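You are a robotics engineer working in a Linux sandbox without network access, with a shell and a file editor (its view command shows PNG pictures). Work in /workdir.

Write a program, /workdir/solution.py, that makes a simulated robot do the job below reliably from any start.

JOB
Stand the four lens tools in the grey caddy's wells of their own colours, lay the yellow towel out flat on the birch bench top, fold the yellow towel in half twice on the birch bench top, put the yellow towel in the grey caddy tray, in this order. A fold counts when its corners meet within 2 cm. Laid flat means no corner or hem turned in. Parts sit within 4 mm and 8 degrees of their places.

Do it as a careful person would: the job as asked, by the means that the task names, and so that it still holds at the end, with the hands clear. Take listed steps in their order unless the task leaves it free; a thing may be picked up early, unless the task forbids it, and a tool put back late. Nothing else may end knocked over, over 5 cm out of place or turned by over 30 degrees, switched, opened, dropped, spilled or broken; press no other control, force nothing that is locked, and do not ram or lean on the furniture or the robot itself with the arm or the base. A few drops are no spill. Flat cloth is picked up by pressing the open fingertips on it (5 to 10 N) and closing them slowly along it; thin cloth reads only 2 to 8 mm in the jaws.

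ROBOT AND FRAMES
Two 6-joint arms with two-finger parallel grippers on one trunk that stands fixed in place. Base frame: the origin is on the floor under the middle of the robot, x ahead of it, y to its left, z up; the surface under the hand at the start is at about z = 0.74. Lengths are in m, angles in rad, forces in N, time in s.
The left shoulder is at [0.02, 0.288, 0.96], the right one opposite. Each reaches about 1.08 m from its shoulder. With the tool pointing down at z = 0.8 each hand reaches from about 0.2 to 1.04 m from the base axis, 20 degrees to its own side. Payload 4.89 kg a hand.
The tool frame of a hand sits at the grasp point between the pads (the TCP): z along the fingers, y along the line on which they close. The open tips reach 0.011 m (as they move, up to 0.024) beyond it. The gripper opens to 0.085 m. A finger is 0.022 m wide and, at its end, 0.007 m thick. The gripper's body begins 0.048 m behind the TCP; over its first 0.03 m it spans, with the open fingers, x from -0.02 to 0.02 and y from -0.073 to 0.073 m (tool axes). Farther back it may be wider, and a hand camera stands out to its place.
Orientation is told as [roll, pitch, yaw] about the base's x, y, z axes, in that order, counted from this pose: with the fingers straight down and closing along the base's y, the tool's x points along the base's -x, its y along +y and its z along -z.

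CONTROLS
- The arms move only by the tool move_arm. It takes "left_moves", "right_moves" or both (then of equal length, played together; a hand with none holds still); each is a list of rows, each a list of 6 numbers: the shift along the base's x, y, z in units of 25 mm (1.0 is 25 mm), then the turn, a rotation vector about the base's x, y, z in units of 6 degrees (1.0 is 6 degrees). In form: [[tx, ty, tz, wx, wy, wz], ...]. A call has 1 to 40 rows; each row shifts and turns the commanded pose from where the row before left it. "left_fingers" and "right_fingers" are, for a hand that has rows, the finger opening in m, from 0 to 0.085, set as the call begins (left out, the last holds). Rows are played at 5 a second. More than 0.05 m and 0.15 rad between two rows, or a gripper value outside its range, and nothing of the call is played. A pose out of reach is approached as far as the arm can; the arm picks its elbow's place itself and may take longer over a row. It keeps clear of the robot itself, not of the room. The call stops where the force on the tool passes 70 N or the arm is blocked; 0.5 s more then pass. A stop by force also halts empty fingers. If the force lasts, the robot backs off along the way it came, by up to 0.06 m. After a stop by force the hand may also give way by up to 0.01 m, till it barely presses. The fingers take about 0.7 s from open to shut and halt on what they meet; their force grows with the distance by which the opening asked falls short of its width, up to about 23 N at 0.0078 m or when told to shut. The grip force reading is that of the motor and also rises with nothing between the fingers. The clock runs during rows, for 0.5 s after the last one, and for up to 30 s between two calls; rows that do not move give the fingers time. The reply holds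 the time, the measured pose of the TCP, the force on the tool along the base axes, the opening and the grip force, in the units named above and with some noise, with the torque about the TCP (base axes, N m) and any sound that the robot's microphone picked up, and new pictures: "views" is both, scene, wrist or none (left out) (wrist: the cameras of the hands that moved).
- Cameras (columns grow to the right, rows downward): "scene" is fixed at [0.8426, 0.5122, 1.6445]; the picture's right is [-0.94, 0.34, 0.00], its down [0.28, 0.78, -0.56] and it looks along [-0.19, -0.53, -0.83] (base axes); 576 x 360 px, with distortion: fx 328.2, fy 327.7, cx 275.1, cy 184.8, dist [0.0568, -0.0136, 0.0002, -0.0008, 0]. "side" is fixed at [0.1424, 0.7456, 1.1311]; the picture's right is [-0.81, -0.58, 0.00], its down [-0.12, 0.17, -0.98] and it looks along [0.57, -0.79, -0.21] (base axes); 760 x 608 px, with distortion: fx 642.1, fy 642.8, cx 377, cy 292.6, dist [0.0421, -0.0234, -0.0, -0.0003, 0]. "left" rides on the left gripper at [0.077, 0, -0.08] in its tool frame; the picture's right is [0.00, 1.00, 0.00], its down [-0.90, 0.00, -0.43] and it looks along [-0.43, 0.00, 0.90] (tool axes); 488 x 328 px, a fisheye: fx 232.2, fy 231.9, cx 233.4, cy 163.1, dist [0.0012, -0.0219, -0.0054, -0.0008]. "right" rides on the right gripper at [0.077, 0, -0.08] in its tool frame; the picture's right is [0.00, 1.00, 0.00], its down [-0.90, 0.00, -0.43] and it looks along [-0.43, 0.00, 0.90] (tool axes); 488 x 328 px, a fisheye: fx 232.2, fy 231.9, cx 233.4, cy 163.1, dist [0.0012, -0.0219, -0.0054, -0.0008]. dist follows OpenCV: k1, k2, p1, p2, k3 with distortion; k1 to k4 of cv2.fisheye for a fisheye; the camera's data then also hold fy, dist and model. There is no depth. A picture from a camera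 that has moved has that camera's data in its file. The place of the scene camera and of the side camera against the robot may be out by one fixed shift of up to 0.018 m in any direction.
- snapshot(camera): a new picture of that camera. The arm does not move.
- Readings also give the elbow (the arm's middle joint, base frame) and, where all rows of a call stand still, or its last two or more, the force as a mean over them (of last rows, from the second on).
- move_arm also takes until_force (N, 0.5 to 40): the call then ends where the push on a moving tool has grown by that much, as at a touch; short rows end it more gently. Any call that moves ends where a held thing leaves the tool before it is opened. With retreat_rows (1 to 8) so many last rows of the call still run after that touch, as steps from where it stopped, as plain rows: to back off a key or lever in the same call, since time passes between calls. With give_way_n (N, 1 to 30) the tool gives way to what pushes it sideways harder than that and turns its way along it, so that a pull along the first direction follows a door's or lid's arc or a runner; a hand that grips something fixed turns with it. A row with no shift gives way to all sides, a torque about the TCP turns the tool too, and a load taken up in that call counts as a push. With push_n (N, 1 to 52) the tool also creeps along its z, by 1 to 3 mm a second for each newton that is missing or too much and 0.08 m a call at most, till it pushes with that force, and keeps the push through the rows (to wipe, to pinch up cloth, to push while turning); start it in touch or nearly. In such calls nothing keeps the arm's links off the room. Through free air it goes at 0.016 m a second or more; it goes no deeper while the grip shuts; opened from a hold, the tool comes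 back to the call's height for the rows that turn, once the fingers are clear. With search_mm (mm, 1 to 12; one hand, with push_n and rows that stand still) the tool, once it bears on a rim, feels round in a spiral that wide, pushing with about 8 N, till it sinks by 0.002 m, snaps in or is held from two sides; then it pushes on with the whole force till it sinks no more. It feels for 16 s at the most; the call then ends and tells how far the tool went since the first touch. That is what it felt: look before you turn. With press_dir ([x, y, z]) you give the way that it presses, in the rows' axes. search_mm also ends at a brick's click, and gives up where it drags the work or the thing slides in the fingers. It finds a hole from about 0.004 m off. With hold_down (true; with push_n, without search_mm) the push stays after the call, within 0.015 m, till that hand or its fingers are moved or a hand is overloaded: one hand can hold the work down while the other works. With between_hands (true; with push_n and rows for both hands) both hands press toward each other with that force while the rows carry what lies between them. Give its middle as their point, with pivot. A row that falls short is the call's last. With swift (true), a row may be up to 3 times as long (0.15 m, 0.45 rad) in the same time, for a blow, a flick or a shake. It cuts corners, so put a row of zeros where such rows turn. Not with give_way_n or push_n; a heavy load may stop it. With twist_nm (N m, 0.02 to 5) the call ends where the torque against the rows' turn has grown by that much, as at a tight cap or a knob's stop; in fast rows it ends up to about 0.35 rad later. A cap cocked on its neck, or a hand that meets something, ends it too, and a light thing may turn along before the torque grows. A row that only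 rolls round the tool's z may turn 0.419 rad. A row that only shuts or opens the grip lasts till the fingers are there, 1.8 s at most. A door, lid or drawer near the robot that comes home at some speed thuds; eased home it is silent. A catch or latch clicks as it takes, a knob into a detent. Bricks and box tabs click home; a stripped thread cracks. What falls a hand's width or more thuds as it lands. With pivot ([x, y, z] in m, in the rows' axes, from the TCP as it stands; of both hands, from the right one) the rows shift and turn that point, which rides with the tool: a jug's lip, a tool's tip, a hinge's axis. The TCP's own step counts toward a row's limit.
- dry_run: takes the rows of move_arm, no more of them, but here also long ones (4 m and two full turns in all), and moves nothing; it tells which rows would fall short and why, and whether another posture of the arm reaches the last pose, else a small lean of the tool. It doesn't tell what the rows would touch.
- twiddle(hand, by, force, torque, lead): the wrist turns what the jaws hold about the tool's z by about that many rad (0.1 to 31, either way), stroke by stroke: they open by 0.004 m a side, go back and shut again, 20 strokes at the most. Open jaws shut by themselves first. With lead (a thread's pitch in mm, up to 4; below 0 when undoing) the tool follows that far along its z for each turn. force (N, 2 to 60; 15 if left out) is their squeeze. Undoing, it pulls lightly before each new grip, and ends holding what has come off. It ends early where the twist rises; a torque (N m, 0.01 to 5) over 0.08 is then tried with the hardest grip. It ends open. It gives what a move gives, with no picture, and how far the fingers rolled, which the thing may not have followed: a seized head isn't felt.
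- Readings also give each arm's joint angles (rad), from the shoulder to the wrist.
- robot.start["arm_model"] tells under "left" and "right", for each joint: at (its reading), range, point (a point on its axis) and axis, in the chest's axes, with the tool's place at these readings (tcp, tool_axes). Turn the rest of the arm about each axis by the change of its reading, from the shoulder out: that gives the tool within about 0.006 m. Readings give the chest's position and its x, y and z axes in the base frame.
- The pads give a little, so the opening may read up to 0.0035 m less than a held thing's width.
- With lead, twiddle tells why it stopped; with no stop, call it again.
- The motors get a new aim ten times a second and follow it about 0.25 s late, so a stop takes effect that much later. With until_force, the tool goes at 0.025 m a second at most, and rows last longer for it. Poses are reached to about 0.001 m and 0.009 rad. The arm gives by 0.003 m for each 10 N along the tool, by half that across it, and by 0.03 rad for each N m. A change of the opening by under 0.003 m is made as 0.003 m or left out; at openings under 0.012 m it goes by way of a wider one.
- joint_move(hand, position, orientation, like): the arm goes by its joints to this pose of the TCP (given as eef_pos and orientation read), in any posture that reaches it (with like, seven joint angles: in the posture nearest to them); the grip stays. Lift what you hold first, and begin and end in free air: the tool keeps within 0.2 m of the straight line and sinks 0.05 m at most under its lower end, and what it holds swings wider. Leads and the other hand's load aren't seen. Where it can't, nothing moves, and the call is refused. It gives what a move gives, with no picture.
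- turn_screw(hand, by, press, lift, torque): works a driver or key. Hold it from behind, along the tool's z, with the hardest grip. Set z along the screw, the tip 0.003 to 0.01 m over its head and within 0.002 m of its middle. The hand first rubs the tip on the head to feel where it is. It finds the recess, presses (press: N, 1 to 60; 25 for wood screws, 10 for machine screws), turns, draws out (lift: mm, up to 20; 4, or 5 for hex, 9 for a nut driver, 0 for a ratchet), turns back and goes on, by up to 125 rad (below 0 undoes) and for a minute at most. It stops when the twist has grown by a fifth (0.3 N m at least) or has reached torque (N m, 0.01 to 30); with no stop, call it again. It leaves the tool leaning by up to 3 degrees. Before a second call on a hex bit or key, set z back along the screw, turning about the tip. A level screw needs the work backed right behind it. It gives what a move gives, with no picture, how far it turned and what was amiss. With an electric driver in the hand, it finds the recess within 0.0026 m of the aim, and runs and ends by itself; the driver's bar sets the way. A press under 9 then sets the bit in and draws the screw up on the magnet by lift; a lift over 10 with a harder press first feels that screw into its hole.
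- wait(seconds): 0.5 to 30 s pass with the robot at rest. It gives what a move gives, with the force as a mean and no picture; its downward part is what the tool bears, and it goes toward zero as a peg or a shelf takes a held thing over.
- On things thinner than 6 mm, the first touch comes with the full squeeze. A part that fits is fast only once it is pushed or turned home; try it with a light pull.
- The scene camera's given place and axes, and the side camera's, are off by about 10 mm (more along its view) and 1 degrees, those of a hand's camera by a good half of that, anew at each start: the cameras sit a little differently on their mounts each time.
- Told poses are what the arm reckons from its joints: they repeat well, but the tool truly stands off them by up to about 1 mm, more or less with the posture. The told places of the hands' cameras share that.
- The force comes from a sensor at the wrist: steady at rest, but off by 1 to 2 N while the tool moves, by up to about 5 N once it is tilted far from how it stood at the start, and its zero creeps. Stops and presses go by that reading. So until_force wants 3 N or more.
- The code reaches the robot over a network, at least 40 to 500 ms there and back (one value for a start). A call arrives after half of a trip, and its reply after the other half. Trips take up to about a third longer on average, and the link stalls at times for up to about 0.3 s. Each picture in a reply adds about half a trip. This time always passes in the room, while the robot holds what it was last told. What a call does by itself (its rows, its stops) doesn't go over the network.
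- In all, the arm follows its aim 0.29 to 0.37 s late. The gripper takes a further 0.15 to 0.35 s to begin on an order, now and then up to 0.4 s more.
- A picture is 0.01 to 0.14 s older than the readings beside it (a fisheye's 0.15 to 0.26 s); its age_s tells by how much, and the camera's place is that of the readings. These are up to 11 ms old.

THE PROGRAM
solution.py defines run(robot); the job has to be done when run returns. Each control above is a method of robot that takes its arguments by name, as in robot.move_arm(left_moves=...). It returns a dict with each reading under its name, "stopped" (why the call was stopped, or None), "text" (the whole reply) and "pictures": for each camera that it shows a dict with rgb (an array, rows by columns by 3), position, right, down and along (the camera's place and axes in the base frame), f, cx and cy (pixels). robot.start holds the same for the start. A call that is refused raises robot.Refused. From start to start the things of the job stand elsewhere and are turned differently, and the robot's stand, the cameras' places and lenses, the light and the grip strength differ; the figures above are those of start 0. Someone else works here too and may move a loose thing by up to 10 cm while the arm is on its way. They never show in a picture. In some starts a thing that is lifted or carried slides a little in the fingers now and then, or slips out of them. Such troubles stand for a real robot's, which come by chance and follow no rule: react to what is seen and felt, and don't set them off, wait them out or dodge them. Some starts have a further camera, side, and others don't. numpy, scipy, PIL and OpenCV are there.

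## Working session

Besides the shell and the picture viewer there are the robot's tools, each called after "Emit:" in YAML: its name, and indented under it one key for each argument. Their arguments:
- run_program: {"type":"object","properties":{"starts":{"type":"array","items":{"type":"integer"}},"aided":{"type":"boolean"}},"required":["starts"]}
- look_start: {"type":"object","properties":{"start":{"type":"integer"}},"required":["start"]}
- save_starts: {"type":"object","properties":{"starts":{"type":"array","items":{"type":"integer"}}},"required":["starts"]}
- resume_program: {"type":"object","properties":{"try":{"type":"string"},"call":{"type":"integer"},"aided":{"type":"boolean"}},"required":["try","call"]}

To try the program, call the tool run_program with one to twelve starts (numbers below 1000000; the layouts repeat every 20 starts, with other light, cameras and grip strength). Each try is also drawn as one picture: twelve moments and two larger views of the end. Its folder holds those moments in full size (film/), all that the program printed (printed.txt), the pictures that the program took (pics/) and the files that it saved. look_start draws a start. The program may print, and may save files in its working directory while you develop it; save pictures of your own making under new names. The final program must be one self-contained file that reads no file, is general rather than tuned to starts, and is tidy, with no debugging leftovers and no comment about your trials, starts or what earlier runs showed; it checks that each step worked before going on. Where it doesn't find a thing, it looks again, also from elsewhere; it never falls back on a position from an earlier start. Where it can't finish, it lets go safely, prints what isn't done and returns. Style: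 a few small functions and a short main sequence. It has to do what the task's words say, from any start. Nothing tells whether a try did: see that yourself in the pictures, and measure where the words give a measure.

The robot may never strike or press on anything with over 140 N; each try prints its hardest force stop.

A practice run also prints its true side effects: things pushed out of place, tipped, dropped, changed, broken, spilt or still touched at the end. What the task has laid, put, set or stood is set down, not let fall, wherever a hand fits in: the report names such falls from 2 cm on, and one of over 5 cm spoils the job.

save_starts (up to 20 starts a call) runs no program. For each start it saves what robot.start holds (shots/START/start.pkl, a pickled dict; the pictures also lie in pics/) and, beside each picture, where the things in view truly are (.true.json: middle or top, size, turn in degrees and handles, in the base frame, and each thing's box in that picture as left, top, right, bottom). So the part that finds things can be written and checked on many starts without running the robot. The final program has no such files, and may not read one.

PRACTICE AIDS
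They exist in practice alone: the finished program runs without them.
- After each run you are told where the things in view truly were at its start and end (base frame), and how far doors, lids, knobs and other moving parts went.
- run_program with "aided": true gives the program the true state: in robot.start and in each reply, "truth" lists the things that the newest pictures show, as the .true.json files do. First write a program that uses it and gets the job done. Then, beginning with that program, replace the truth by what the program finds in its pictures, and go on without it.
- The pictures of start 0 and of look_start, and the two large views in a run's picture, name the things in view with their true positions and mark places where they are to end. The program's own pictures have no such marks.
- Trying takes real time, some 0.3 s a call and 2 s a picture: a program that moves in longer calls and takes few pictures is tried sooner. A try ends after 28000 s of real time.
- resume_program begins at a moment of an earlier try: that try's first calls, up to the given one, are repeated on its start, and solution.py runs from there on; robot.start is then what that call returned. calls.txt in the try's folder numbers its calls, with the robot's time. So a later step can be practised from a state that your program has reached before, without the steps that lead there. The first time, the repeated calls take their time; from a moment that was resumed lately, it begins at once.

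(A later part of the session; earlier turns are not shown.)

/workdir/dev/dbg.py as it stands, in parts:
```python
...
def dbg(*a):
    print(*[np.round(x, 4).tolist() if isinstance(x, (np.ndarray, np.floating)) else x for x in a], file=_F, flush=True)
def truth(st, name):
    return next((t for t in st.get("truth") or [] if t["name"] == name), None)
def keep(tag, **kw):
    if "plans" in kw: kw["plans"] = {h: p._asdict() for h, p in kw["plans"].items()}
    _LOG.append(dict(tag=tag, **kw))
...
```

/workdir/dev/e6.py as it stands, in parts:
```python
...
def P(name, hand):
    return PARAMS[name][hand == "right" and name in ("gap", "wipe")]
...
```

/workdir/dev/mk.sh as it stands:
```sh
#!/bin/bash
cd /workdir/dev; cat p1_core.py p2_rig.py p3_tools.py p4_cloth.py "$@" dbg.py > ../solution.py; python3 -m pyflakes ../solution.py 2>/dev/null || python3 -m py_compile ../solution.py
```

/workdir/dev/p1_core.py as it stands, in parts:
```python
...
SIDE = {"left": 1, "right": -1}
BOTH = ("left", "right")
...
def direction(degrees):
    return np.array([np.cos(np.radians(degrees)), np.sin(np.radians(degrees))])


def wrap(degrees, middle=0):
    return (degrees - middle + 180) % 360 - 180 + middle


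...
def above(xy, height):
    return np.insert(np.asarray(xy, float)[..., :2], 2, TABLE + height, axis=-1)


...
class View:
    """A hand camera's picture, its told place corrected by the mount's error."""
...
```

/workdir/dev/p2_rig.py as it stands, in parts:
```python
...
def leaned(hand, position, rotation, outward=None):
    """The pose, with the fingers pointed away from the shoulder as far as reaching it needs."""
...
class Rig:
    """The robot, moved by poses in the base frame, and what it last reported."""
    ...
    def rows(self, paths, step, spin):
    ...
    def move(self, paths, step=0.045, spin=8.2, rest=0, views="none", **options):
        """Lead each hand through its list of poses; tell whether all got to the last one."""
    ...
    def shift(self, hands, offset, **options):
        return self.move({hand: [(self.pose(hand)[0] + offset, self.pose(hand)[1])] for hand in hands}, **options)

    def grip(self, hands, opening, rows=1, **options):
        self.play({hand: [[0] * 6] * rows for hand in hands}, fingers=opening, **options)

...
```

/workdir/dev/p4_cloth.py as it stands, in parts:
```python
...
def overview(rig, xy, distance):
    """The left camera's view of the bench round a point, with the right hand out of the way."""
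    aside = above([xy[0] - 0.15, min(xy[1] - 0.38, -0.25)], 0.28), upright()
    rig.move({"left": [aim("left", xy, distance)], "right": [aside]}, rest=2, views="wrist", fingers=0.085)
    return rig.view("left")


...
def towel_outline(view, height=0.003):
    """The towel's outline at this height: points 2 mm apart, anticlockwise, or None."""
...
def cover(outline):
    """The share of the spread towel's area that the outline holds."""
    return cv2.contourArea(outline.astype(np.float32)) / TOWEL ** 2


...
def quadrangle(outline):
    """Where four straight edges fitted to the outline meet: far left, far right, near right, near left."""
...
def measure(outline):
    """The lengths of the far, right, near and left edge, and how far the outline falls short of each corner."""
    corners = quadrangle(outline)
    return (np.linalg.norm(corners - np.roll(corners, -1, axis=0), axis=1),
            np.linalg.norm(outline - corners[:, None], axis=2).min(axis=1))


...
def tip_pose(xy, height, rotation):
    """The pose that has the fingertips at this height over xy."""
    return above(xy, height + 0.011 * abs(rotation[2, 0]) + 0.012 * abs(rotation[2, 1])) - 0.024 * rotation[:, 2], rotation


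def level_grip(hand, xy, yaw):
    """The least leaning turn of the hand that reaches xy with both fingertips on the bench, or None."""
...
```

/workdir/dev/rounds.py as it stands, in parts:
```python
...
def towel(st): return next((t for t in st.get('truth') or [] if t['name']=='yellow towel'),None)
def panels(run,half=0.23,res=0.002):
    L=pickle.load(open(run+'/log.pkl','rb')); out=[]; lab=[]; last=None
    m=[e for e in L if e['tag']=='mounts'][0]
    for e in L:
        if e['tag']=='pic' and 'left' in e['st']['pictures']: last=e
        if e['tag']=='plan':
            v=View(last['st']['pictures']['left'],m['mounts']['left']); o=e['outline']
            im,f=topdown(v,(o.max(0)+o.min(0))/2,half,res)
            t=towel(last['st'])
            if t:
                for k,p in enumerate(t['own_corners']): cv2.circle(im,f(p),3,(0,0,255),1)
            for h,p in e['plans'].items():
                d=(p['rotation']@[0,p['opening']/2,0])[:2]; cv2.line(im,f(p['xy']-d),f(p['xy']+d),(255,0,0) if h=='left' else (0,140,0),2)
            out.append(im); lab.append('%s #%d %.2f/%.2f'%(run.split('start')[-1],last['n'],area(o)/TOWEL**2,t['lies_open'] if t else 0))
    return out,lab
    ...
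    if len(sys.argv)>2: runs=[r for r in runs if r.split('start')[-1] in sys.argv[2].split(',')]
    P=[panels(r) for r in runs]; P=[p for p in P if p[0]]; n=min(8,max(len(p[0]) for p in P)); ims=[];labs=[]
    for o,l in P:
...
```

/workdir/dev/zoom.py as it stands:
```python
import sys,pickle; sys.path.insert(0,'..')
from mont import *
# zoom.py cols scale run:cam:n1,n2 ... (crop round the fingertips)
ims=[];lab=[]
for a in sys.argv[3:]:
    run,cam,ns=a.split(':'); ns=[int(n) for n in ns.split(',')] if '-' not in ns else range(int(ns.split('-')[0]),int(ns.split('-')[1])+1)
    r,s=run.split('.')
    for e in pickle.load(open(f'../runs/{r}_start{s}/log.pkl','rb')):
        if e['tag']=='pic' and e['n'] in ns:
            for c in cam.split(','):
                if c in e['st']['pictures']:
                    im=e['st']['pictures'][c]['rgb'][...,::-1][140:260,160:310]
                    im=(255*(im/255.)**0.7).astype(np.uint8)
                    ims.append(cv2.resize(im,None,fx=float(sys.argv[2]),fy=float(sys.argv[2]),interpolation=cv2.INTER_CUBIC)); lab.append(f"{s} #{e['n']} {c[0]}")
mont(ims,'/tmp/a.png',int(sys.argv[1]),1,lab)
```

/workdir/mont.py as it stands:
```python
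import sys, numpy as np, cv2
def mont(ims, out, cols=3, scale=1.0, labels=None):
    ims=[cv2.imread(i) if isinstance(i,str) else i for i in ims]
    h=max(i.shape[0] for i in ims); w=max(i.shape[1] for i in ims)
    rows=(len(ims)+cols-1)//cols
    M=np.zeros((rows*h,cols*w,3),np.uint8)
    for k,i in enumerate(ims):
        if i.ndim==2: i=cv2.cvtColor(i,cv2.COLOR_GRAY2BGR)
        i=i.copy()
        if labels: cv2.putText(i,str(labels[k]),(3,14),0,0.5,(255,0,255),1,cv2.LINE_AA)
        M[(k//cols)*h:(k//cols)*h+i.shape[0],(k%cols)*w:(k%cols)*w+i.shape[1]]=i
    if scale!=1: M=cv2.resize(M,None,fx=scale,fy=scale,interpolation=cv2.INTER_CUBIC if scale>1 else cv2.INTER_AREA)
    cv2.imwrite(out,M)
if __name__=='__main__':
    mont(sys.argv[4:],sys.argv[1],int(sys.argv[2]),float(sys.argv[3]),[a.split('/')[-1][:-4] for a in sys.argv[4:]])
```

```bash
cd /workdir/runs; for s in 33 36 40; do echo == $s; grep -E "^(tools|pick|carry|   well|   touch|inspect|   feet)" 019_start$s/dbg.txt | cut -c1-100 | tr '\n' '|' | sed 's/|pick/\npick/g; s/|inspect/\ninspect/g'; echo; done; grep -h "   feet" 019_start*/dbg.txt; grep -hE "^(FOLD|TRAY)" 019_start*/dbg.txt | sed "s/'gap'.*'bias1'/'bias1'/" | cut -c1-330
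```

```text
== 33
tools {'orange': (array([ 0.54750468, -0.11182406]), 0.7913009524345398), 'green': (array([ 0.624823
pick orange -0.0 [0.5465, -0.1106] 0.6961310505867004 False|carry orange -15 0.062|   well [0.0001, -0.0001] 0.857478141784668|   touch 0.0043 0.0033
pick green -0.0 [0.6257, -0.3601] 0.35956865549087524 False|carry green -45 0.122|   well [0.0002, 0.0] 0.9744260907173157|   touch 0.0245 0.0275|   touch 0.0026 0.0046
pick blue -0.0 [0.558, -0.3046] 0.5004425644874573 False|carry blue 0 0.062|   well [0.0, 0.0] 0.9585785865783691|   touch 0.0251 0.0241|   touch 0.025 0.025|   touch 0.0252 0.0242|   touch 0.0257 0.0247|   touch 0.0248 0.0238|   touch 0.0258 0.0238|   touch 0.0258 0.0248|   touch 0.0256 0.0246|   touch 0.0258 0.0248|   touch 0.0256 0.0246|   touch 0.0259 0.0249|   touch 0.0257 0.0247|   touch 0.0258 0.0248|   touch 0.0259 0.0259|   touch 0.0259 0.0249|carry blue 0.0573 0.062|   touch -0.0004 -0.0004
inspect [-0.0003, 0.0012, 0.0012] [0.0006, -0.0004, 0.0089]|   feet [0.002, -0.001, -0.009, -0.006]|tools {'blue': (array([ 0.5580917 , -0.30353397]), 0.5957021713256836)}
pick blue -0.0 [0.5585, -0.3049] 0.47928324341773987 False|carry blue -60 0.158|   well [0.0, 0.0] 0.9917472004890442|   touch 0.0264 0.0264|   touch 0.0044 0.0034
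inspect [-0.002, 0.0017, 0.0026] [0.0, 0.0002, -0.0051]|   feet [0.003, -0.001, 0.001, -0.007]|
== 36
tools {'orange': (array([ 0.57108553, -0.27795129]), 0.7172955870628357), 'green': (array([ 0.554421
pick orange -0.0 [0.5706, -0.2781] 0.6718738675117493 False|carry orange 0 0.062|   well [-0.0001, 0.0004] 0.8998982310295105|   touch 0.0028 0.0028
pick green -0.0 [0.5533, -0.4232] 0.3486911654472351 False|carry green 45 0.062|   well [-0.0005, -0.0004] 0.9064624309539795|   touch 0.0041 0.0051
pick blue -0.0 [0.5256, -0.2849] 0.5869559049606323 False|carry blue 0 0.062|   well [0.0, -0.0002] 0.9589889645576477|   touch 0.0046 0.0046
pick red -0.0 [0.5608, -0.1866] 0.8067399859428406 False
inspect [-0.0007, 0.0017, -0.0025] [0.0001, -0.0, 0.0002]|   feet [0.001, 0.001, 0.002, -0.004]|
== 40
tools {'orange': (array([ 0.57451155, -0.28679611]), 0.7728739976882935), 'green': (array([ 0.590514
pick orange -45.0 [0.5745, -0.2873] 0.7299298048019409 False|carry orange -45 0.122|   well [0.0003, 0.0001] 0.8870702981948853|   touch 0.0257 0.0247|   touch 0.0039 0.0029
pick green -0.0 [0.5897, -0.3321] 0.34643328189849854 False|carry green -45 0.062|   well [-0.0001, 0.0003] 0.9339905977249146|   touch 0.0037 0.0027
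pick blue -0.0 [0.5783, -0.4436] 0.517738401889801 False|carry blue 0 0.122|   well [0.0003, -0.0003] 0.9693509936332703|   touch 0.0038 0.0018
pick red -0.0 [0.5586, -0.1932] 0.8454012870788574 False
inspect [-0.0003, 0.0026, -0.0048] [0.0002, 0.0, -0.0031]|   feet [0.002, 0.002, -0.0, -0.005]|
   feet [0.003, 0.002, -0.001, 0.004]
   feet [0.002, -0.001, -0.009, -0.006]
   feet [0.003, -0.001, 0.001, -0.007]
   feet [0.002, 0.001, 0.001, 0.005]
   feet [0.002, 0.002, 0.003, 0.004]
   feet [0.001, 0.001, 0.002, -0.004]
   feet [0.003, 0.002, 0.001, 0.004]
   feet [0.002, -0.001, -0.0, 0.004]
   feet [0.001, -0.0, 0.002, 0.006]
   feet [0.002, 0.002, -0.0, -0.005]
   feet [0.002, -0.0, 0.001, 0.004]
   feet [0.001, 0.001, 0.001, -0.009]
   feet [0.001, -0.0, 0.001, -0.008]
   feet [0.001, 0.001, -0.0, -0.009]
   feet [0.001, 0.001, -0.0, 0.005]
   feet [0.001, 0.003, -0.0, 0.006]
FOLD1 [0.3192, 0.1614, 0.3184, 0.1508] [0.0092, 0.0092, 0.0028, 0.0067] ('TRUE', [12, 15], 0.761) {'bias1': [0.005], 'wipe1': [0.03], 'inset2': [0.078], 'bias2': [0.005], 'opening2': [0.082], 'force2': [10], 'sweep2': [0.08], 'wipe2': [0.04], 'opening3': [0.06], 'gap3': [0.005], 'lift3': [0.06], 'wipe3': [0.015]}
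FOLD2 [0.1865, 0.1611, 0.1593, 0.1546] [0.0143, 0.0218, 0.0061, 0.0039] ('TRUE', [13, 34, 37, 50, 73, 75], 0.777) 0.0029 {'bias1': [0.005], 'wipe1': [0.03], 'inset2': [0.078], 'bias2': [0.005], 'opening2': [0.082], 'force2': [10], 'sweep2': [0.08], 'wipe2': [0.04], 'opening3': [0.06], 'gap3': [0.005], 'lift3': [0.06], 'wipe3': [
```

```bash
cd /workdir/dev; sed -i 's/area(o)\/TOWEL\*\*2/cover(o)/; s/n=min(8,/n=min(10,/' rounds.py; python3 rounds.py 019 32,33,34,35,36,37,38,39,40,41,42,43 0.62
```

```text
(no output)
```

View /tmp/a.png

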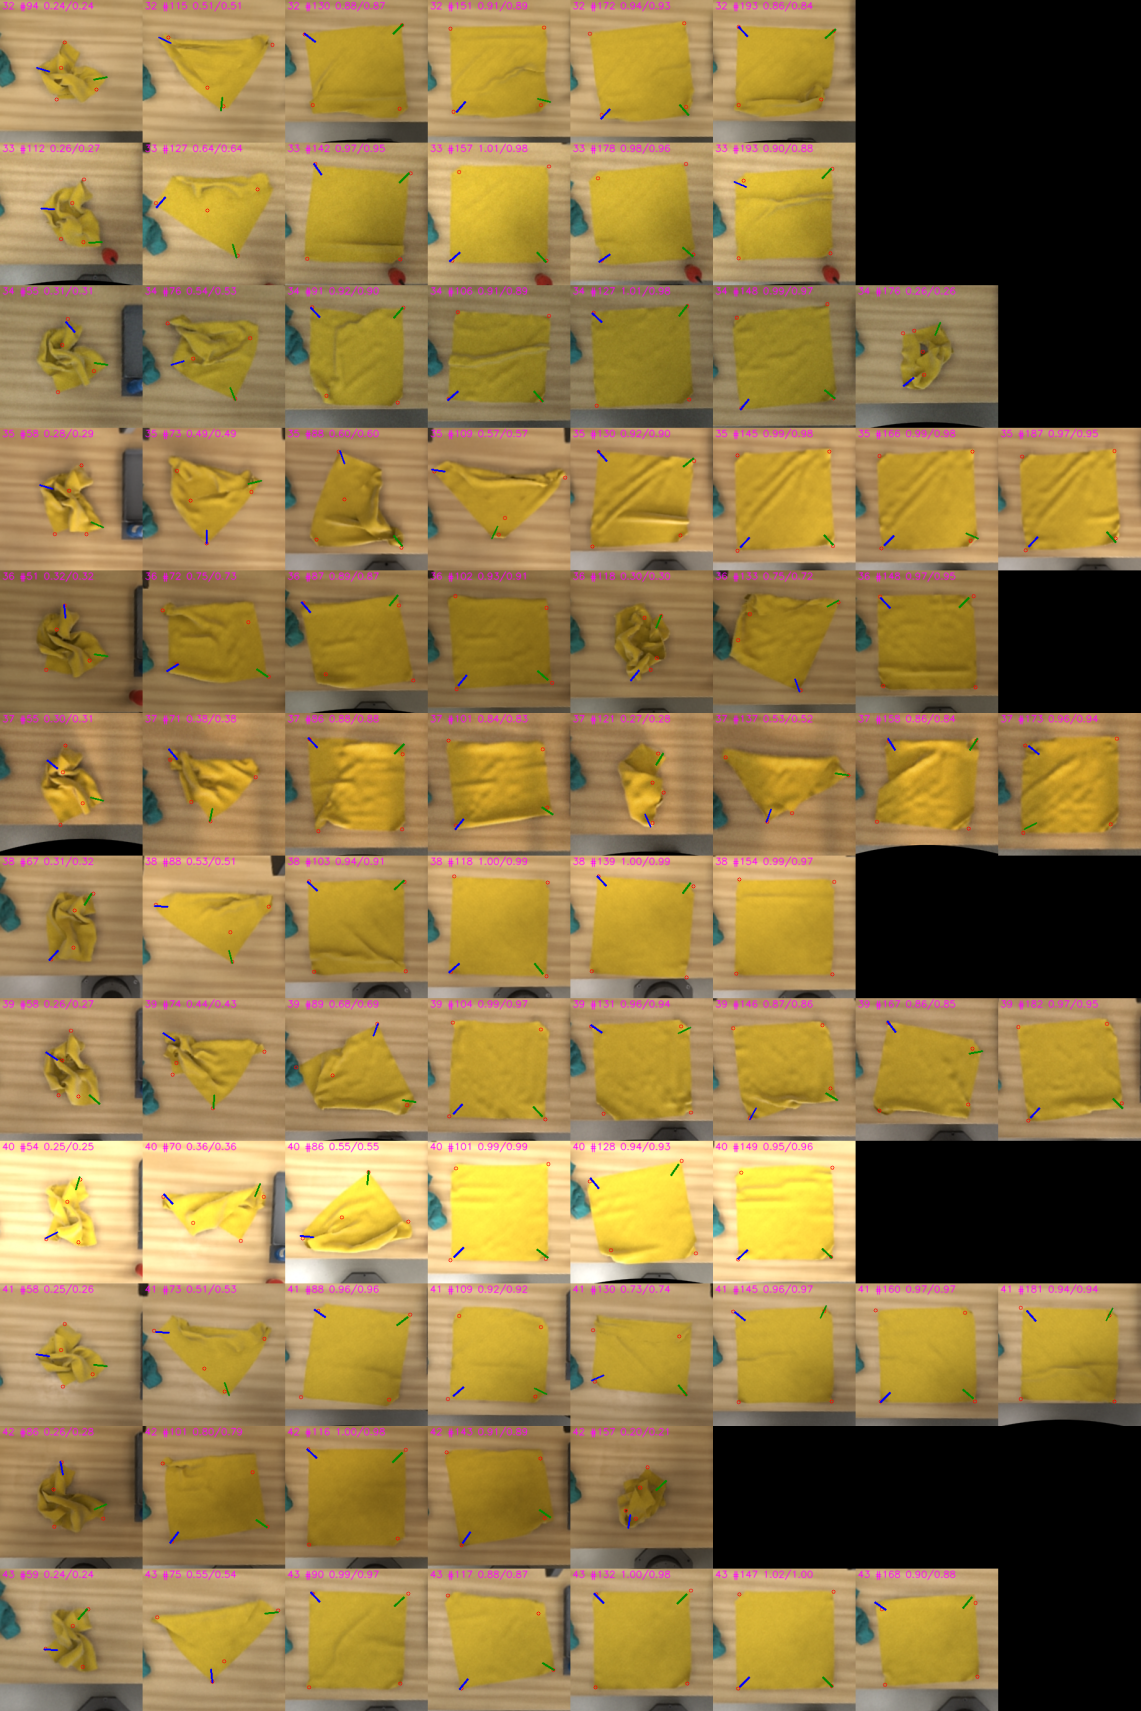

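```bash
cd /workdir/dev; cat > rstat.py <<'EOF'
import sys,re,glob,ast
for f in sorted(glob.glob('../runs/%s_start*/dbg.txt'%sys.argv[1])):
    s=f.split('start')[1].split('/')[0]
    if len(sys.argv)>2 and s not in sys.argv[2].split(','): continue
    out='';t=''
    for l in open(f):
        if l.startswith('#'):
            m=re.match(r'#(\d+) t=([\d.]+)',l); t='#%s %ds'%(m[1],float(m[2]))
            if 'left the tool' in l: out+=' LOST(#%s)'%m[1]
            if 'would meet' in l or 'out of reach' in l or 'fell short' in l: out+=' SHORT(#%s)'%m[1]
        if l.startswith('ROUND'):
            m=re.match(r'ROUND cover (\S+) (\S+) (\[.*?\]) (\[.*?\]) (\[.*?\]) (\{.*\})',l); P=ast.literal_eval(m[6]); r=lambda k:[round(1000*x) for x in ast.literal_eval(m[k])]
            out+='\n%s %s c%s %s'%(s,t,m[1],'FLAT' if m[2]=='True' else '')+(' s%s g%s'%(r(3),r(4)) if float(m[1])>0.85 else '')+' | '+' '.join('%s=%s'%(k,'/'.join('%g'%(1000*x if abs(x)<1 else x) for x in P[k])) for k in KEYS) if (KEYS:=sys.argv[3].split(',') if len(sys.argv)>3 else ['gap','wipe','press']) else ''
        if l.startswith('PINCH'): out+=' P'+''.join('%s%.0f'%(h[0],1e4*float(w)) for h,w in re.findall(r'(left|right) o\S+ w([\d.]+)',l))
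        if l.startswith('   way'): out+=' way%s r%s'%(l.split()[1],l.split()[3])
    print(out,end='')
EOF
python3 rstat.py 019 | grep -E " s\[" | sed 's/, /,/g'
```

```text
32 #130 263s c0.88  s[311,314,307,250] g[6,5,28,5] | gap=4/4 wipe=20/5 press=0 Pl16r24 Pr20 way1 r0.18
32 #151 311s c0.91  s[310,290,307,289] g[6,3,23,10] | gap=-12/4 wipe=40/40 press=0 LOST(#157) Pl0r28 Pl0 Pl0
32 #172 351s c0.94  s[317,312,301,290] g[9,5,26,11] | gap=4/4 wipe=20/5 press=0 Pl0r28 Pl20 way-1 r0.18
32 #193 395s c0.86  s[325,272,285,293] g[8,12,19,20] | gap=-12/4 wipe=5/5 press=0 Pl8r20 Pl16 way1 r0.18
32 #214 439s c0.96  s[314,324,307,290] g[9,5,28,10] | gap=-12/4 wipe=5/40 press=0
33 #142 276s c0.97  s[309,288,322,314] g[3,4,16,15] | gap=4/4 wipe=5/20 press=0 Pl24r20 way1 r0.23
33 #157 310s c1.01  s[315,314,316,314] g[19,9,10,9] | gap=4/4 wipe=5/40 press=0 Pl31r24 Pl31 Pl37
33 #178 362s c0.98  s[318,310,312,302] g[21,8,14,17] | gap=4/4 wipe=40/5 press=3 Pl24r24 way-1 r0.18
33 #193 393s c0.90  s[316,289,309,276] g[19,11,12,8] | gap=-12/4 wipe=40/40 press=3 Pl27r0 Pr0 Pr0
33 #214 432s c0.93  s[314,285,314,302] g[25,11,13,11] | gap=-12/4 wipe=20/40 press=0
34 #91 217s c0.92  s[307,308,289,302] g[9,3,21,35] | gap=4/4 wipe=40/5 press=0 Pl20r16 way1 r0.18
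34 #106 253s c0.91  s[311,282,311,291] g[10,8,10,8] | gap=4/-12 wipe=20/40 press=3 Pl20r24 Pl24 way-1 r0.23
34 #127 301s c1.01  s[316,314,316,312] g[12,7,19,9] | gap=4/4 wipe=5/40 press=0 Pl32r28 Pr20 way1 r0.23
34 #148 348s c0.99  s[315,311,316,307] g[19,2,14,8] | gap=4/-12 wipe=5/20 press=3 Pl0r24 Pl28 Pl12 way-1 r0.23 LOST(#170)
35 #130 299s c0.92  s[309,270,312,316] g[3,6,16,11] | gap=4/4 wipe=5/5 press=0 Pl25r15 way1 r0.23
35 #145 331s c0.99  s[307,312,317,310] g[12,1,8,6] | gap=-12/-12 wipe=20/40 press=0 LOST(#150) Pl0r19 Pl0 LOST(#162) Pl0
35 #166 371s c0.99  s[312,316,312,307] g[12,1,23,10] | gap=-12/-12 wipe=20/5 press=3 LOST(#171) Pl0r28 Pl31 Pl0
35 #187 419s c0.97  s[311,306,312,306] g[13,0,22,9] | gap=-12/4 wipe=5/20 press=0 Pl0r25 Pl25 Pl0
35 #208 470s c0.96  s[311,309,309,301] g[14,2,23,11] | gap=4/-12 wipe=20/20 press=3
36 #87 223s c0.89  s[317,287,314,272] g[4,4,14,19] | gap=-12/-12 wipe=40/20 press=3 LOST(#91) Pl24r31 way1 r0.18
36 #102 259s c0.93  s[321,270,313,300] g[5,3,4,6] | gap=-12/-12 wipe=40/40 press=3 Pl12r17 way-1 r0.18 LOST(#112)
36 #148 371s c0.97  s[310,306,319,305] g[4,8,11,13] | gap=-12/-12 wipe=40/40 press=0 Pl7r29 LOST(#159) Pl0 Pl79 way1 r0.23
36 #175 437s c0.93  s[322,326,310,263] g[10,28,10,9] | gap=4/4 wipe=20/40 press=3
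37 #86 202s c0.88  s[319,293,296,280] g[15,6,25,3] | gap=4/4 wipe=5/20 press=0 Pl20r32 way1 r0.23
37 #158 370s c0.86  s[287,299,312,268] g[0,12,20,3] | gap=-12/4 wipe=5/40 press=0 Pl24r20 way1 r0.23
37 #173 407s c0.96  s[304,315,318,300] g[12,8,29,9] | gap=-12/-12 wipe=5/20 press=0 Pl24r20 way-1 r0.22
37 #188 447s c0.90  s[314,268,301,321] g[8,23,8,48] | gap=-12/4 wipe=5/5 press=0
38 #103 247s c0.94  s[313,297,304,300] g[2,10,3,16] | gap=4/4 wipe=40/20 press=0 Pl15r24 way1 r0.23
38 #118 282s c1.00  s[312,311,315,314] g[2,12,4,8] | gap=4/-12 wipe=40/20 press=0 LOST(#123) Pl29r0 Pr29 way-1 r0.23
38 #139 333s c1.00  s[315,306,316,316] g[4,13,8,9] | gap=4/-12 wipe=5/40 press=0 Pl20r20 way1 r0.18
38 #154 368s c0.99 FLAT s[317,309,316,306] g[6,11,6,7] | gap=-12/4 wipe=40/5 press=3 Pl29r29 Pl29r24 Pl35 Pl29
39 #104 232s c0.99  s[309,310,311,311] g[1,18,1,8] | gap=-12/-12 wipe=40/20 press=0 Pl0r20 Pl29 Pl23 way-1 r0.23
39 #131 292s c0.96  s[314,310,306,310] g[2,20,13,34] | gap=4/4 wipe=20/20 press=3 Pl20r29 way1 r0.18
39 #146 325s c0.87  s[316,244,306,308] g[4,22,2,21] | gap=-12/-12 wipe=40/20 press=0 Pl20r29 Pr29 way-1 r0.18
39 #167 373s c0.86  s[314,244,312,294] g[5,23,2,12] | gap=-12/4 wipe=5/20 press=0 Pl20r29 way1 r0.18
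39 #182 404s c0.97  s[313,288,315,320] g[4,22,5,12] | gap=-12/4 wipe=20/20 press=0 LOST(#187) Pl0r23 Pl23 way-1 r0.23
39 #203 453s c0.96  s[314,296,308,315] g[6,22,5,26] | gap=-12/-12 wipe=40/40 press=0
40 #101 259s c0.99  s[314,312,311,306] g[16,2,14,2] | gap=-12/4 wipe=40/40 press=3 Pl0r23 Pl27 Pl76 way-1 r0.23
40 #128 323s c0.94  s[318,319,310,284] g[18,2,22,38] | gap=4/-12 wipe=40/20 press=0 Pl21r0 Pr21 way1 r0.18
40 #149 372s c0.95  s[314,307,310,296] g[14,14,15,5] | gap=4/-12 wipe=40/20 press=0 Pl36r23 Pl27 Pl23
40 #170 428s c0.96  s[315,302,309,305] g[17,10,16,10] | gap=4/-12 wipe=5/40 press=3
41 #88 205s c0.96  s[308,303,309,309] g[18,3,20,6] | gap=-12/-12 wipe=5/20 press=0 Pl24r0 Pr28 Pr40
41 #109 254s c0.92  s[310,287,308,307] g[28,25,23,4] | gap=-12/-12 wipe=40/40 press=3 Pl0r24 Pl32 way1 r0.23
41 #145 334s c0.96  s[314,311,308,297] g[6,19,8,4] | gap=4/4 wipe=20/5 press=3 Pl20r24 way1 r0.18
41 #160 365s c0.97  s[312,311,310,300] g[7,20,8,6] | gap=4/-12 wipe=40/40 press=3 Pl20r0 Pr20 way-1 r0.18
41 #181 408s c0.94  s[313,298,306,298] g[7,20,6,6] | gap=-12/-12 wipe=40/20 press=3 Pl0r24 Pl28 Pl32 way1 r0.23
41 #208 468s c0.91  s[315,317,303,270] g[14,32,6,7] | gap=4/4 wipe=5/20 press=0
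42 #116 294s c1.00  s[314,313,312,311] g[0,8,20,2] | gap=4/-12 wipe=40/40 press=0 Pl19r0 Pr24 Pr31 way1 r0.18
42 #143 363s c0.91  s[316,248,316,326] g[14,3,20,11] | gap=-12/-12 wipe=5/20 press=3 Pl12r19 LOST(#151)
43 #90 211s c0.99  s[314,307,307,314] g[10,2,18,1] | gap=-12/-12 wipe=5/40 press=3 LOST(#95) Pl24r0 Pr32 Pr20 way1 r0.18
43 #117 274s c0.88  s[324,237,313,317] g[18,8,15,2] | gap=-12/-12 wipe=20/20 press=0 Pl20r27 way-1 r0.23
43 #132 307s c1.00  s[309,312,316,314] g[9,1,21,4] | gap=-12/-12 wipe=40/20 press=3 Pl24r16 way1 r0.18
43 #147 342s c1.02  s[318,314,316,315] g[16,7,13,4] | gap=-12/4 wipe=20/5 press=0 Pl0r27 Pl68 way-1 r0.23
43 #168 385s c0.90  s[322,279,311,282] g[10,4,14,6] | gap=4/-12 wipe=5/20 press=0 LOST(#173) Pl27r0 LOST(#179) Pl24r8 Pr27 way1 r0.23
43 #195 452s c0.86  s[307,254,313,291] g[19,4,15,6] | gap=-12/4 wipe=5/20 press=3
```

```bash
cd /workdir/dev; grep -h PINCH ../runs/019_start*/dbg.txt | grep -oE "w0.00[1-9][0-9]/[0-9]+" | awk -F/ '{print $2}' | sort -n | uniq -c | tr '\n' ';' | tr -s ' '; echo; sed -n '/^#132 /,/^#147 /p' ../runs/019_start43/dbg.txt | cut -c1-260 | grep -v ROUND; python3 zoom.py 8 1.55 019.43:left:133-146 019.43:right:133-146
```

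```text
 1 2; 3 3; 5 4; 6 5; 4 6; 6 7; 9 8; 2 9; 4 10; 2 11; 1 13; 1 14; 1 21; 4 22; 8 23; 5 24; 11 25; 4 26; 13 27; 10 28; 2 29; 37 30; 9 31; 4 34; 10 35; 2 36; 8 37; 1 39; 8 40; 4 44; 5 45;
#132 t=307.7 r=1396 10 L [0.7368, 0.2248, 1.1686] [0, 9, 0] F[0.6, -0.1, -0.1] w0.0853/0 R [0.5537, -0.2498, 1.0199] [0, 0, 0] F[-1.2, -0.2, -0.3] w0.0853/0 {'views': 'wrist', 'left_fingers': 0.085, 'right_fingers': 0.085}
#133 t=311.7 r=1405 15 L [0.8251, 0.3577, 0.8137] [-2, 0, -45] F[0.4, 0.1, 0.0] w0.0420/0 R [0.822, 0.088, 0.8145] [0, -4, 44] F[-1.2, -0.1, -0.7] w0.0423/0 {'views': 'wrist', 'left_fingers': 0.042, 'right_fingers': 0.042}
   edge [0.002, -0.002] 0.7876080816283607
   edge [0.0, -0.004] 0.8002358348134361
#134 t=314.3 r=1412 5 L [0.8251, 0.3577, 0.7699] [-2, 0, -45] F[-0.2, -0.1, 0.7] w0.0420/0 R [0.8224, 0.0866, 0.7704] [0, -4, 44] F[-1.2, -0.1, 0.7] w0.0423/0 {'views': 'wrist', 'until_force': 12}
#135 t=315.7 r=1416 3 L [0.8253, 0.3579, 0.7634] [-2, 0, -45] F[-0.4, -0.1, 3.3] w0.0420/0 R [0.8226, 0.0868, 0.7641] [0, -4, 44] F[-1.1, -1.0, 2.9] w0.0423/0 {'push_n': 7, 'press_dir': [0, 0, -1]}
#136 t=319.8 r=1441 3 L [0.8256, 0.3563, 0.7655] [-2, 0, -45] F[-1.1, -1.8, 6.3] w0.0024/26 R [0.8231, 0.0867, 0.7658] [0, -4, 44] F[-0.3, 0.8, 8.4] w0.0020/27 {'push_n': 7, 'press_dir': [0, 0, -1], 'left_fingers': 0.0, 'right_fingers': 0.0}
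#137 t=320.9 r=1451 2 L [0.8255, 0.3572, 0.7743] [-2, 0, -45] F[0.1, -0.8, 0.0] w0.0024/26 R [0.8226, 0.0862, 0.7734] [0, -4, 44] F[-1.4, -1.2, 0.2] w0.0016/27 {}
#138 t=321.9 r=1468 2 L [0.8254, 0.3572, 0.7745] [-2, 0, -45] F[0.4, -0.9, -0.1] w0.0024/27 R [0.8225, 0.0864, 0.7735] [0, -4, 44] F[-0.9, -5.0, -0.3] w0.0016/26 {'views': 'wrist', 'left_fingers': 0.0, 'right_fingers': 0.0}
      towel [[0.553, 0.378, 0.755], [0.551, 0.08, 0.741], [0.819, 0.069, 0.757], [0.827, 0.355, 0.76]] 0.763 0.94
PINCH 0 left o0.042 w0.0024/27 right o0.042 w0.0016/26
#139 t=324.4 r=1486 4 L [0.7638, 0.3534, 0.9234] [0, 0, -45] F[0.7, -0.5, 0.0] w0.0024/27 R [0.7647, 0.0936, 0.9227] [0, 0, 44] F[-0.6, -0.3, -0.7] w0.0016/27 {}
#140 t=326.2 r=1499 5 L [0.6735, 0.3558, 1.1145] [0, -1, -45] F[0.4, -0.3, 0.5] w0.0024/27 R [0.6731, 0.0958, 1.1152] [0, 0, 44] F[-0.3, -0.2, -0.6] w0.0016/27 {}
#141 t=327.7 r=1516 17 L [0.6741, 0.3666, 1.1144] [0, -1, -45] F[-0.1, -2.5, -0.2] w0.0024/27 R [0.6735, 0.0855, 1.1147] [0, 0, 44] F[-1.1, 1.7, -0.3] w0.0016/27 {'views': 'both', 'until_force': 3} stopped in row 4 (right hand): the force on the tool changed b
      towel [[0.641, 0.382, 0.824], [0.665, 0.085, 0.82], [0.68, 0.072, 1.087], [0.677, 0.364, 1.101]] 1.104 0.14
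   way 1 run-up 0.18 half 0.1375
#142 t=330.6 r=1533 6 L [0.5241, 0.3632, 1.094] [0, 0, -45] F[1.0, -0.8, -0.3] w0.0024/27 R [0.5242, 0.088, 1.0946] [0, 0, 44] F[-1.2, 0.0, -0.2] w0.0016/27 {}
#143 t=334.2 r=1556 14 L [0.8036, 0.363, 0.8038] [0, 0, -45] F[0.3, -0.5, 0.0] w0.0024/27 R [0.8037, 0.0882, 0.8026] [0, 0, 44] F[-1.2, -0.2, -0.5] w0.0016/27 {}
#144 t=335.7 r=1568 4 L [0.839, 0.3629, 0.7692] [0, 0, -45] F[0.0, -1.1, 2.3] w0.0024/27 R [0.8377, 0.0865, 0.7704] [0, -4, 44] F[-1.7, 0.4, 2.0] w0.0016/27 {'views': 'wrist'}
      towel [[0.554, 0.376, 0.749], [0.56, 0.073, 0.741], [0.841, 0.071, 0.747], [0.841, 0.36, 0.755]] 0.758 0.98
#145 t=337.5 r=1581 5 L [0.8668, 0.3918, 0.7671] [0, 0, -45] F[0.3, -0.6, 0.6] w0.0404/0 R [0.8512, 0.0723, 0.7678] [0, -4, 44] F[-0.7, -0.5, -0.1] w0.0396/0 {'views': 'wrist', 'push_n': 3, 'press_dir': [0, 0, -1], 'left_fingers': 0.04, 'right_fingers': 0.04}
      towel [[0.558, 0.381, 0.749], [0.565, 0.078, 0.741], [0.87, 0.072, 0.743], [0.86, 0.377, 0.741]] 0.753 1.0
#146 t=339.1 r=1589 3 L [0.8674, 0.3917, 0.9007] [0, 0, -45] F[-0.2, -0.2, 0.4] w0.0404/0 R [0.8513, 0.0716, 0.9004] [-1, -10, 44] F[-1.6, 0.0, 0.5] w0.0396/0 {'views': 'wrist'}
      towel [[0.558, 0.381, 0.749], [0.565, 0.078, 0.741], [0.87, 0.072, 0.743], [0.861, 0.377, 0.743]] 0.753 1.0
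#147 t=342.5 r=1597 13 L [0.7361, 0.2255, 1.1677] [0, 9, 0] F[0.7, -0.2, -0.4] w0.0848/0 R [0.5539, -0.249, 1.0199] [0, 0, 0] F[-1.1, -0.1, -0.1] w0.0853/0 {'views': 'wrist', 'left_fingers': 0.085, 'right_fingers': 0.085}
```

View /tmp/a.png

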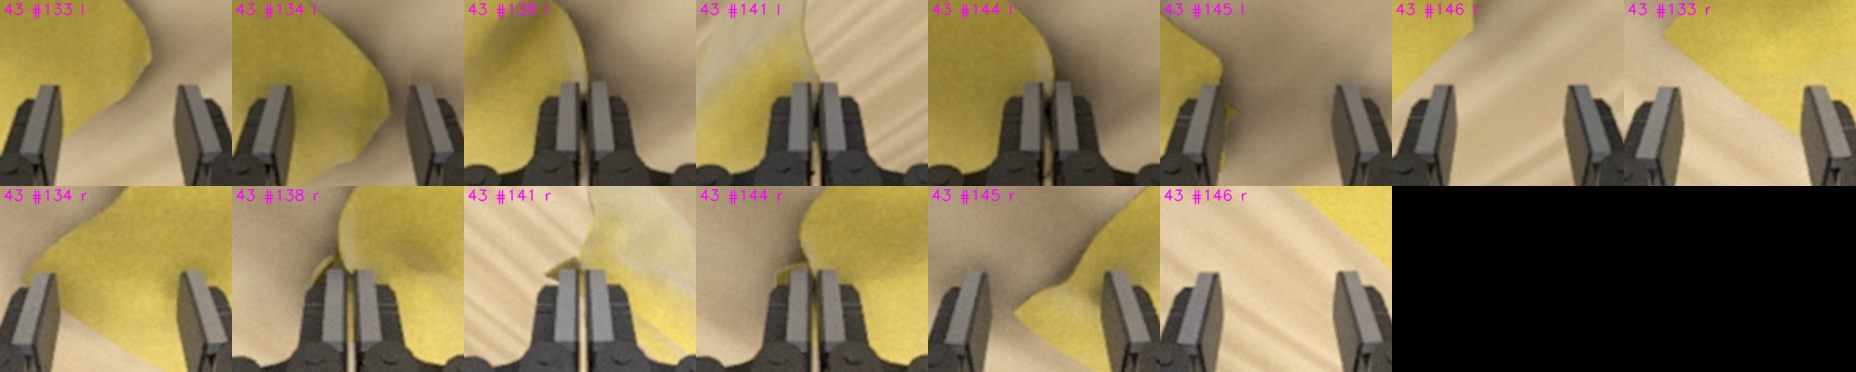

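```bash
cd /workdir/dev; sed -n '/^#158 /,/^#170 /p' ../runs/019_start33/dbg.txt | grep -v -e ROUND -e towel -e edge| sed -E "s/ \[[-0-9., ]+\] F/ F/g; s/'//g" | cut -c1-220;  grep -h PINCH ../runs/008_start*/dbg.txt | grep -oE "w0.00[1-9][0-9]/[0-9]+" | awk -F/ '{print $2}' | sort -n | uniq -c | tr '\n' ';' | tr -s ' '; for s in 32 33 34 35 36 37 38 39 40 41 42 43; do echo -n "$s: "; grep -h PINCH ../runs/019_start$s/dbg.txt | grep -oE "w0.00[1-9][0-9]/[0-9]+" | sed 's/w0.00//' | tr '\n' ' '; echo; done
```

```text
#158 t=314.6 r=1106 13 L [0.6131, 0.3198, 0.8142] F[-0.3, 0.5, -0.5] w0.0422/0 R [0.6121, 0.0391, 0.8147] F[0.0, -0.4, 1.0] w0.0425/0 {views: wrist, left_fingers: 0.042, right_fingers: 0.042}
#159 t=317.4 r=1113 5 L [0.6147, 0.3168, 0.7697] F[-0.1, -0.1, 0.2] w0.0415/0 R [0.6121, 0.0392, 0.7695] F[0.1, -0.6, 1.4] w0.0425/0 {views: wrist, until_force: 12}
#160 t=318.9 r=1117 3 L [0.6149, 0.3168, 0.7634] F[-0.3, 0.1, 1.2] w0.0422/0 R [0.612, 0.0391, 0.7657] F[0.3, -0.1, 1.1] w0.0425/0 {push_n: 7, press_dir: [0, 0, -1]}
#161 t=325.0 r=1152 3 L [0.6155, 0.3152, 0.7655] F[-0.7, -3.4, 6.7] w0.0044/4 R [0.6124, 0.0396, 0.7658] F[-0.1, 3.1, 6.8] w0.0024/23 {push_n: 7, press_dir: [0, 0, -1], left_fingers: 0.0, right_fingers: 0.0}
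#162 t=326.2 r=1160 2 L [0.615, 0.3164, 0.7741] F[-0.3, -1.0, -0.8] w0.0031/2 R [0.6122, 0.039, 0.7745] F[0.6, 1.0, 0.3] w0.0024/23 {}
#163 t=327.4 r=1169 2 L [0.6149, 0.3163, 0.7739] F[-0.3, -0.9, -0.6] w0.0031/3 R [0.6124, 0.039, 0.7743] F[-0.1, 1.3, 0.5] w0.0024/23 {views: wrist, left_fingers: 0.0, right_fingers: 0.0}
PINCH 0 left o0.042 w0.0031/3 right o0.042 w0.0024/23
#164 t=329.5 r=1180 3 L [0.6195, 0.3126, 0.8145] F[-0.4, 0.2, -0.7] w0.0561/0 {views: wrist, left_fingers: 0.056}
#165 t=332.1 r=1192 5 L [0.6123, 0.3196, 0.7709] F[-0.4, 0.6, 0.0] w0.0561/0 {views: wrist, until_force: 12}
#166 t=333.5 r=1198 3 L [0.6125, 0.3194, 0.7629] F[0.2, 0.3, -0.2] w0.0561/0 {push_n: 7, press_dir: [0, 0, -1]}
#167 t=339.7 r=1229 3 L [0.6134, 0.3186, 0.7653] F[-0.8, -4.9, 8.4] w0.0041/4 {push_n: 7, press_dir: [0, 0, -1], left_fingers: 0.0}
#168 t=340.9 r=1236 2 L [0.6125, 0.3197, 0.7739] F[-0.2, -1.2, -0.6] w0.0031/3 {}
#169 t=342.0 r=1245 2 L [0.6125, 0.3197, 0.774] F[0.1, -1.1, -0.4] w0.0031/4 {views: wrist, left_fingers: 0.0}
PINCH 1 left o0.056 w0.0031/4
#170 t=344.1 r=1257 3 L [0.6167, 0.3155, 0.814] F[-0.3, 0.2, -0.5] w0.0700/0 {views: wrist, left_fingers: 0.07}
 1 2; 2 3; 3 4; 1 5; 2 6; 3 7; 3 8; 2 9; 2 10; 1 12; 3 19; 15 20; 35 21; 14 22; 4 24; 8 25; 2 26; 3 30; 12 31; 2 32; 12 33; 5 38; 7 39;32: 32/5 32/5 24/30 32/30 20/30 24/30 16/30 24/8 20/30 28/30 28/30 20/30 20/30 16/30 
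33: 24/23 24/23 24/23 20/23 24/23 20/22 31/3 24/23 31/4 37/2 24/23 24/23 27/22 
34: 36/7 24/22 40/30 20/30 28/10 20/30 16/30 20/6 24/30 24/30 32/8 28/4 20/30 24/30 28/4 12/30 24/30 20/30 
35: 25/34 25/35 25/35 28/9 15/35 28/5 28/35 28/7 25/35 19/35 25/35 15/35 19/34 28/35 31/8 25/34 25/8 
36: 24/37 29/4 36/11 19/37 24/37 24/37 31/10 12/37 17/37 36/37 19/13 24/37 17/36 29/36 79/21 
37: 36/25 24/24 27/25 24/25 20/25 32/25 32/9 27/6 20/25 24/25 24/25 20/24 27/3 27/25 24/25 20/25 24/24 20/24 
38: 24/28 40/4 48/28 29/28 15/27 15/28 24/28 29/28 29/11 20/27 20/28 29/3 29/8 29/8 24/28 35/28 29/28 
39: 29/30 23/31 23/30 23/31 20/30 23/31 20/31 29/8 23/31 20/26 29/24 20/30 29/5 29/14 20/31 29/31 23/31 23/31 
40: 21/40 27/39 27/40 23/40 21/40 17/40 23/34 27/5 76/35 21/40 21/40 36/7 23/40 27/7 23/7 
41: 24/30 28/30 16/30 24/30 24/29 28/8 40/6 24/29 32/10 20/27 20/30 20/30 24/30 20/30 20/30 24/30 28/6 32/30 
42: 19/44 24/44 17/45 24/44 19/45 24/8 31/10 12/45 19/45 24/45 24/44 
43: 24/27 27/27 16/27 27/27 24/27 32/5 20/27 20/27 27/27 24/27 16/26 27/26 68/22 27/7 24/26 27/27 
```

```bash
cd /workdir/dev; cat > cstat.py <<'EOF'
from rounds import *
ims=[];labs=[];rows=[]
for run in sorted(glob.glob('../runs/%s_start*'%sys.argv[1])):
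    L=pickle.load(open(run+'/log.pkl','rb')); m=[e for e in L if e['tag']=='mounts'][0]
    for e in L:
        if e['tag']=='pic' and 'left' in e['st']['pictures']: last=e
        if e['tag']=='round':
            t=towel(last['st']); o=e['outline']
            if cover(o)<0.94: continue
            q=quadrangle(o); tc=np.array(t['own_corners']); tc=tc[[np.linalg.norm(tc[:,:2]-c,axis=1).argmin() for c in q]]
            sd,g=measure(o); v=View(last['st']['pictures']['left'],m['mounts']['left'])
            rows.append('%s #%d held %s '%(run[-2:],last['n'],'near' if e['way']>0 else 'far ')+' | '.join('g%2d d%2d z%2d'%(1000*g[i],1000*np.linalg.norm(tc[i,:2]-q[i]),1000*(tc[i,2]-0.74)) for i in range(4)))
print('\n'.join(rows))
EOF
python3 cstat.py 019
```

```text
32 #214 held far  g 8 d 4 z 1 | g 4 d 9 z14 | g28 d39 z 1 | g10 d22 z 1
33 #142 held near g 3 d 5 z 1 | g 3 d 4 z 1 | g15 d11 z 1 | g14 d17 z 1
33 #157 held far  g18 d32 z 1 | g 9 d 3 z 1 | g10 d 7 z 7 | g 8 d12 z 1
33 #178 held far  g20 d37 z 1 | g 7 d 4 z 1 | g13 d13 z 7 | g16 d20 z 1
34 #127 held near g11 d10 z 1 | g 7 d 4 z 1 | g19 d16 z 2 | g 9 d 8 z 1
34 #148 held far  g18 d19 z 1 | g 1 d 3 z 9 | g14 d13 z 8 | g 7 d 6 z 1
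35 #145 held far  g11 d 9 z 1 | g 1 d 9 z21 | g 8 d 4 z 1 | g 6 d 3 z 6
35 #166 held far  g11 d 9 z 1 | g 1 d 7 z17 | g22 d28 z 1 | g 9 d 7 z 7
35 #187 held far  g13 d10 z 1 | g 0 d 4 z16 | g22 d26 z 1 | g 8 d 5 z 6
35 #208 held far  g14 d11 z 1 | g 1 d 5 z15 | g22 d31 z 1 | g11 d 7 z 4
36 #148 held near g 3 d11 z11 | g 8 d 6 z 2 | g11 d 9 z12 | g12 d18 z21
37 #173 held far  g11 d15 z16 | g 8 d13 z17 | g28 d37 z 1 | g 9 d10 z13
38 #118 held far  g 2 d 3 z 7 | g11 d 8 z12 | g 3 d 0 z 1 | g 8 d 9 z 1
38 #139 held near g 4 d 2 z 5 | g12 d 9 z12 | g 8 d 3 z 1 | g 8 d10 z 1
38 #154 held far  g 6 d10 z 3 | g10 d 8 z 7 | g 5 d 2 z 4 | g 6 d 8 z 2
39 #104 held far  g 1 d 5 z12 | g17 d34 z 1 | g 1 d 1 z 4 | g 7 d 4 z 1
39 #131 held near g 2 d 4 z11 | g20 d35 z 1 | g13 d10 z 2 | g34 d29 z 1
39 #182 held far  g 3 d 5 z15 | g21 d30 z 1 | g 4 d11 z 1 | g12 d13 z15
39 #203 held near g 5 d 6 z15 | g22 d36 z 1 | g 4 d14 z 1 | g25 d24 z 5
40 #101 held far  g15 d20 z 1 | g 1 d 3 z 9 | g14 d11 z 7 | g 1 d 5 z 1
40 #128 held near g17 d17 z 1 | g 2 d 1 z 2 | g21 d18 z 1 | g37 d55 z 1
40 #149 held far  g13 d24 z 1 | g13 d11 z 1 | g14 d13 z 8 | g 4 d 1 z 1
40 #170 held far  g16 d26 z 1 | g10 d10 z 1 | g16 d13 z 1 | g10 d 5 z 1
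41 #88 held near g18 d27 z 1 | g 3 d 4 z 3 | g19 d35 z 1 | g 6 d 2 z 4
41 #145 held near g 6 d 6 z 1 | g18 d31 z17 | g 7 d 8 z13 | g 4 d 2 z21
41 #160 held far  g 7 d 7 z 1 | g19 d38 z11 | g 8 d 8 z10 | g 5 d 3 z19
41 #181 held near g 6 d 4 z 1 | g19 d36 z12 | g 6 d 5 z 1 | g 5 d 2 z20
42 #116 held near g 0 d 1 z 1 | g 8 d 4 z 1 | g19 d31 z 1 | g 1 d 4 z13
43 #90 held near g10 d13 z10 | g 2 d 4 z 4 | g18 d20 z 1 | g 0 d 2 z11
43 #132 held near g 8 d10 z10 | g 1 d 5 z 2 | g20 d20 z 1 | g 4 d 9 z15
43 #147 held far  g15 d14 z 3 | g 6 d 3 z 3 | g12 d 9 z 1 | g 3 d 7 z 9
```

```bash
cd /workdir/dev; cat > xc.py <<'EOF'


PARAMS = {}
def P(name, hand): return dict(gap=0.004)[name]
def check_time(rig): pass
def shuffle_params(): pass
def report(rig, xy, tag):
    view = overview(rig, xy, 0.45); o = towel_outline(view); q = quadrangle(o); sd, g = measure(o)
    tc = np.array(rig.robot.truth["yellow towel"]["own_corners"]); tc = tc[[np.linalg.norm(tc[:, :2] - c, axis=1).argmin() for c in q]]
    dbg("REPORT", tag, "%.2f" % cover(o), (1000 * sd).round(), " | ".join("g%2d d%2d z%2d" % (1000 * g[i], 1000 * np.linalg.norm(tc[i, :2] - q[i]), 1000 * (tc[i, 2] - 0.74)) for i in range(4)))
    keep("plan", outline=o, plans={})
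    return o, q
def hold(rig, hand, xy):
    R = level_grip(hand, xy, 0)
    rig.move({hand: [leaned(hand, above(xy, 0.12), R), tip_pose(xy, 0.01, R)]}, fingers=0.03)
    rig.grip([hand], None, rows=4, push_n=8, press_dir=[0, 0, -1], hold_down=True)
def stroke(rig, hand, xy, outward, height=0.003, back=0.07, on=0.04, **k):
    d = direction(outward); yaw = min(wrap(outward + np.array([90, -90])), key=lambda a: abs(a + 30 * SIDE[hand]))
    R = level_grip(hand, xy + on * d, yaw)
    rig.move({hand: [tip_pose(xy - back * d, 0.05, R)]}, fingers=0.0)
    rig.move({hand: [tip_pose(xy - back * d, height, R)]}, step=0.015, views="wrist")
    rig.move({hand: [tip_pose(xy + on * d, height, R)]}, step=0.012, views="wrist", **k)
    rig.move({hand: [tip_pose(xy + on * d, 0.05, R)]}, views="wrist")
EOF
cat > x3.py <<'EOF'
def run(robot):
    rig = Rig(robot)
    spot = np.array([0.76, 0.19])
    o, q = report(rig, spot, "before")
    c = q.mean(axis=0)
    for hand, other, corner in (("left", "right", q[0]), ("right", "left", q[1])):
        hold(rig, other, c - [0.03, 0.1 * SIDE[hand]])
        stroke(rig, hand, corner, 45 * SIDE[hand])
        stroke(rig, hand, corner - [0, 0.1 * SIDE[hand]], 0)
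        rig.shift(BOTH, [0, 0, 0.08])
        report(rig, spot, hand)
EOF
./mk.sh xc.py x3.py
```

```text
(no output)
```

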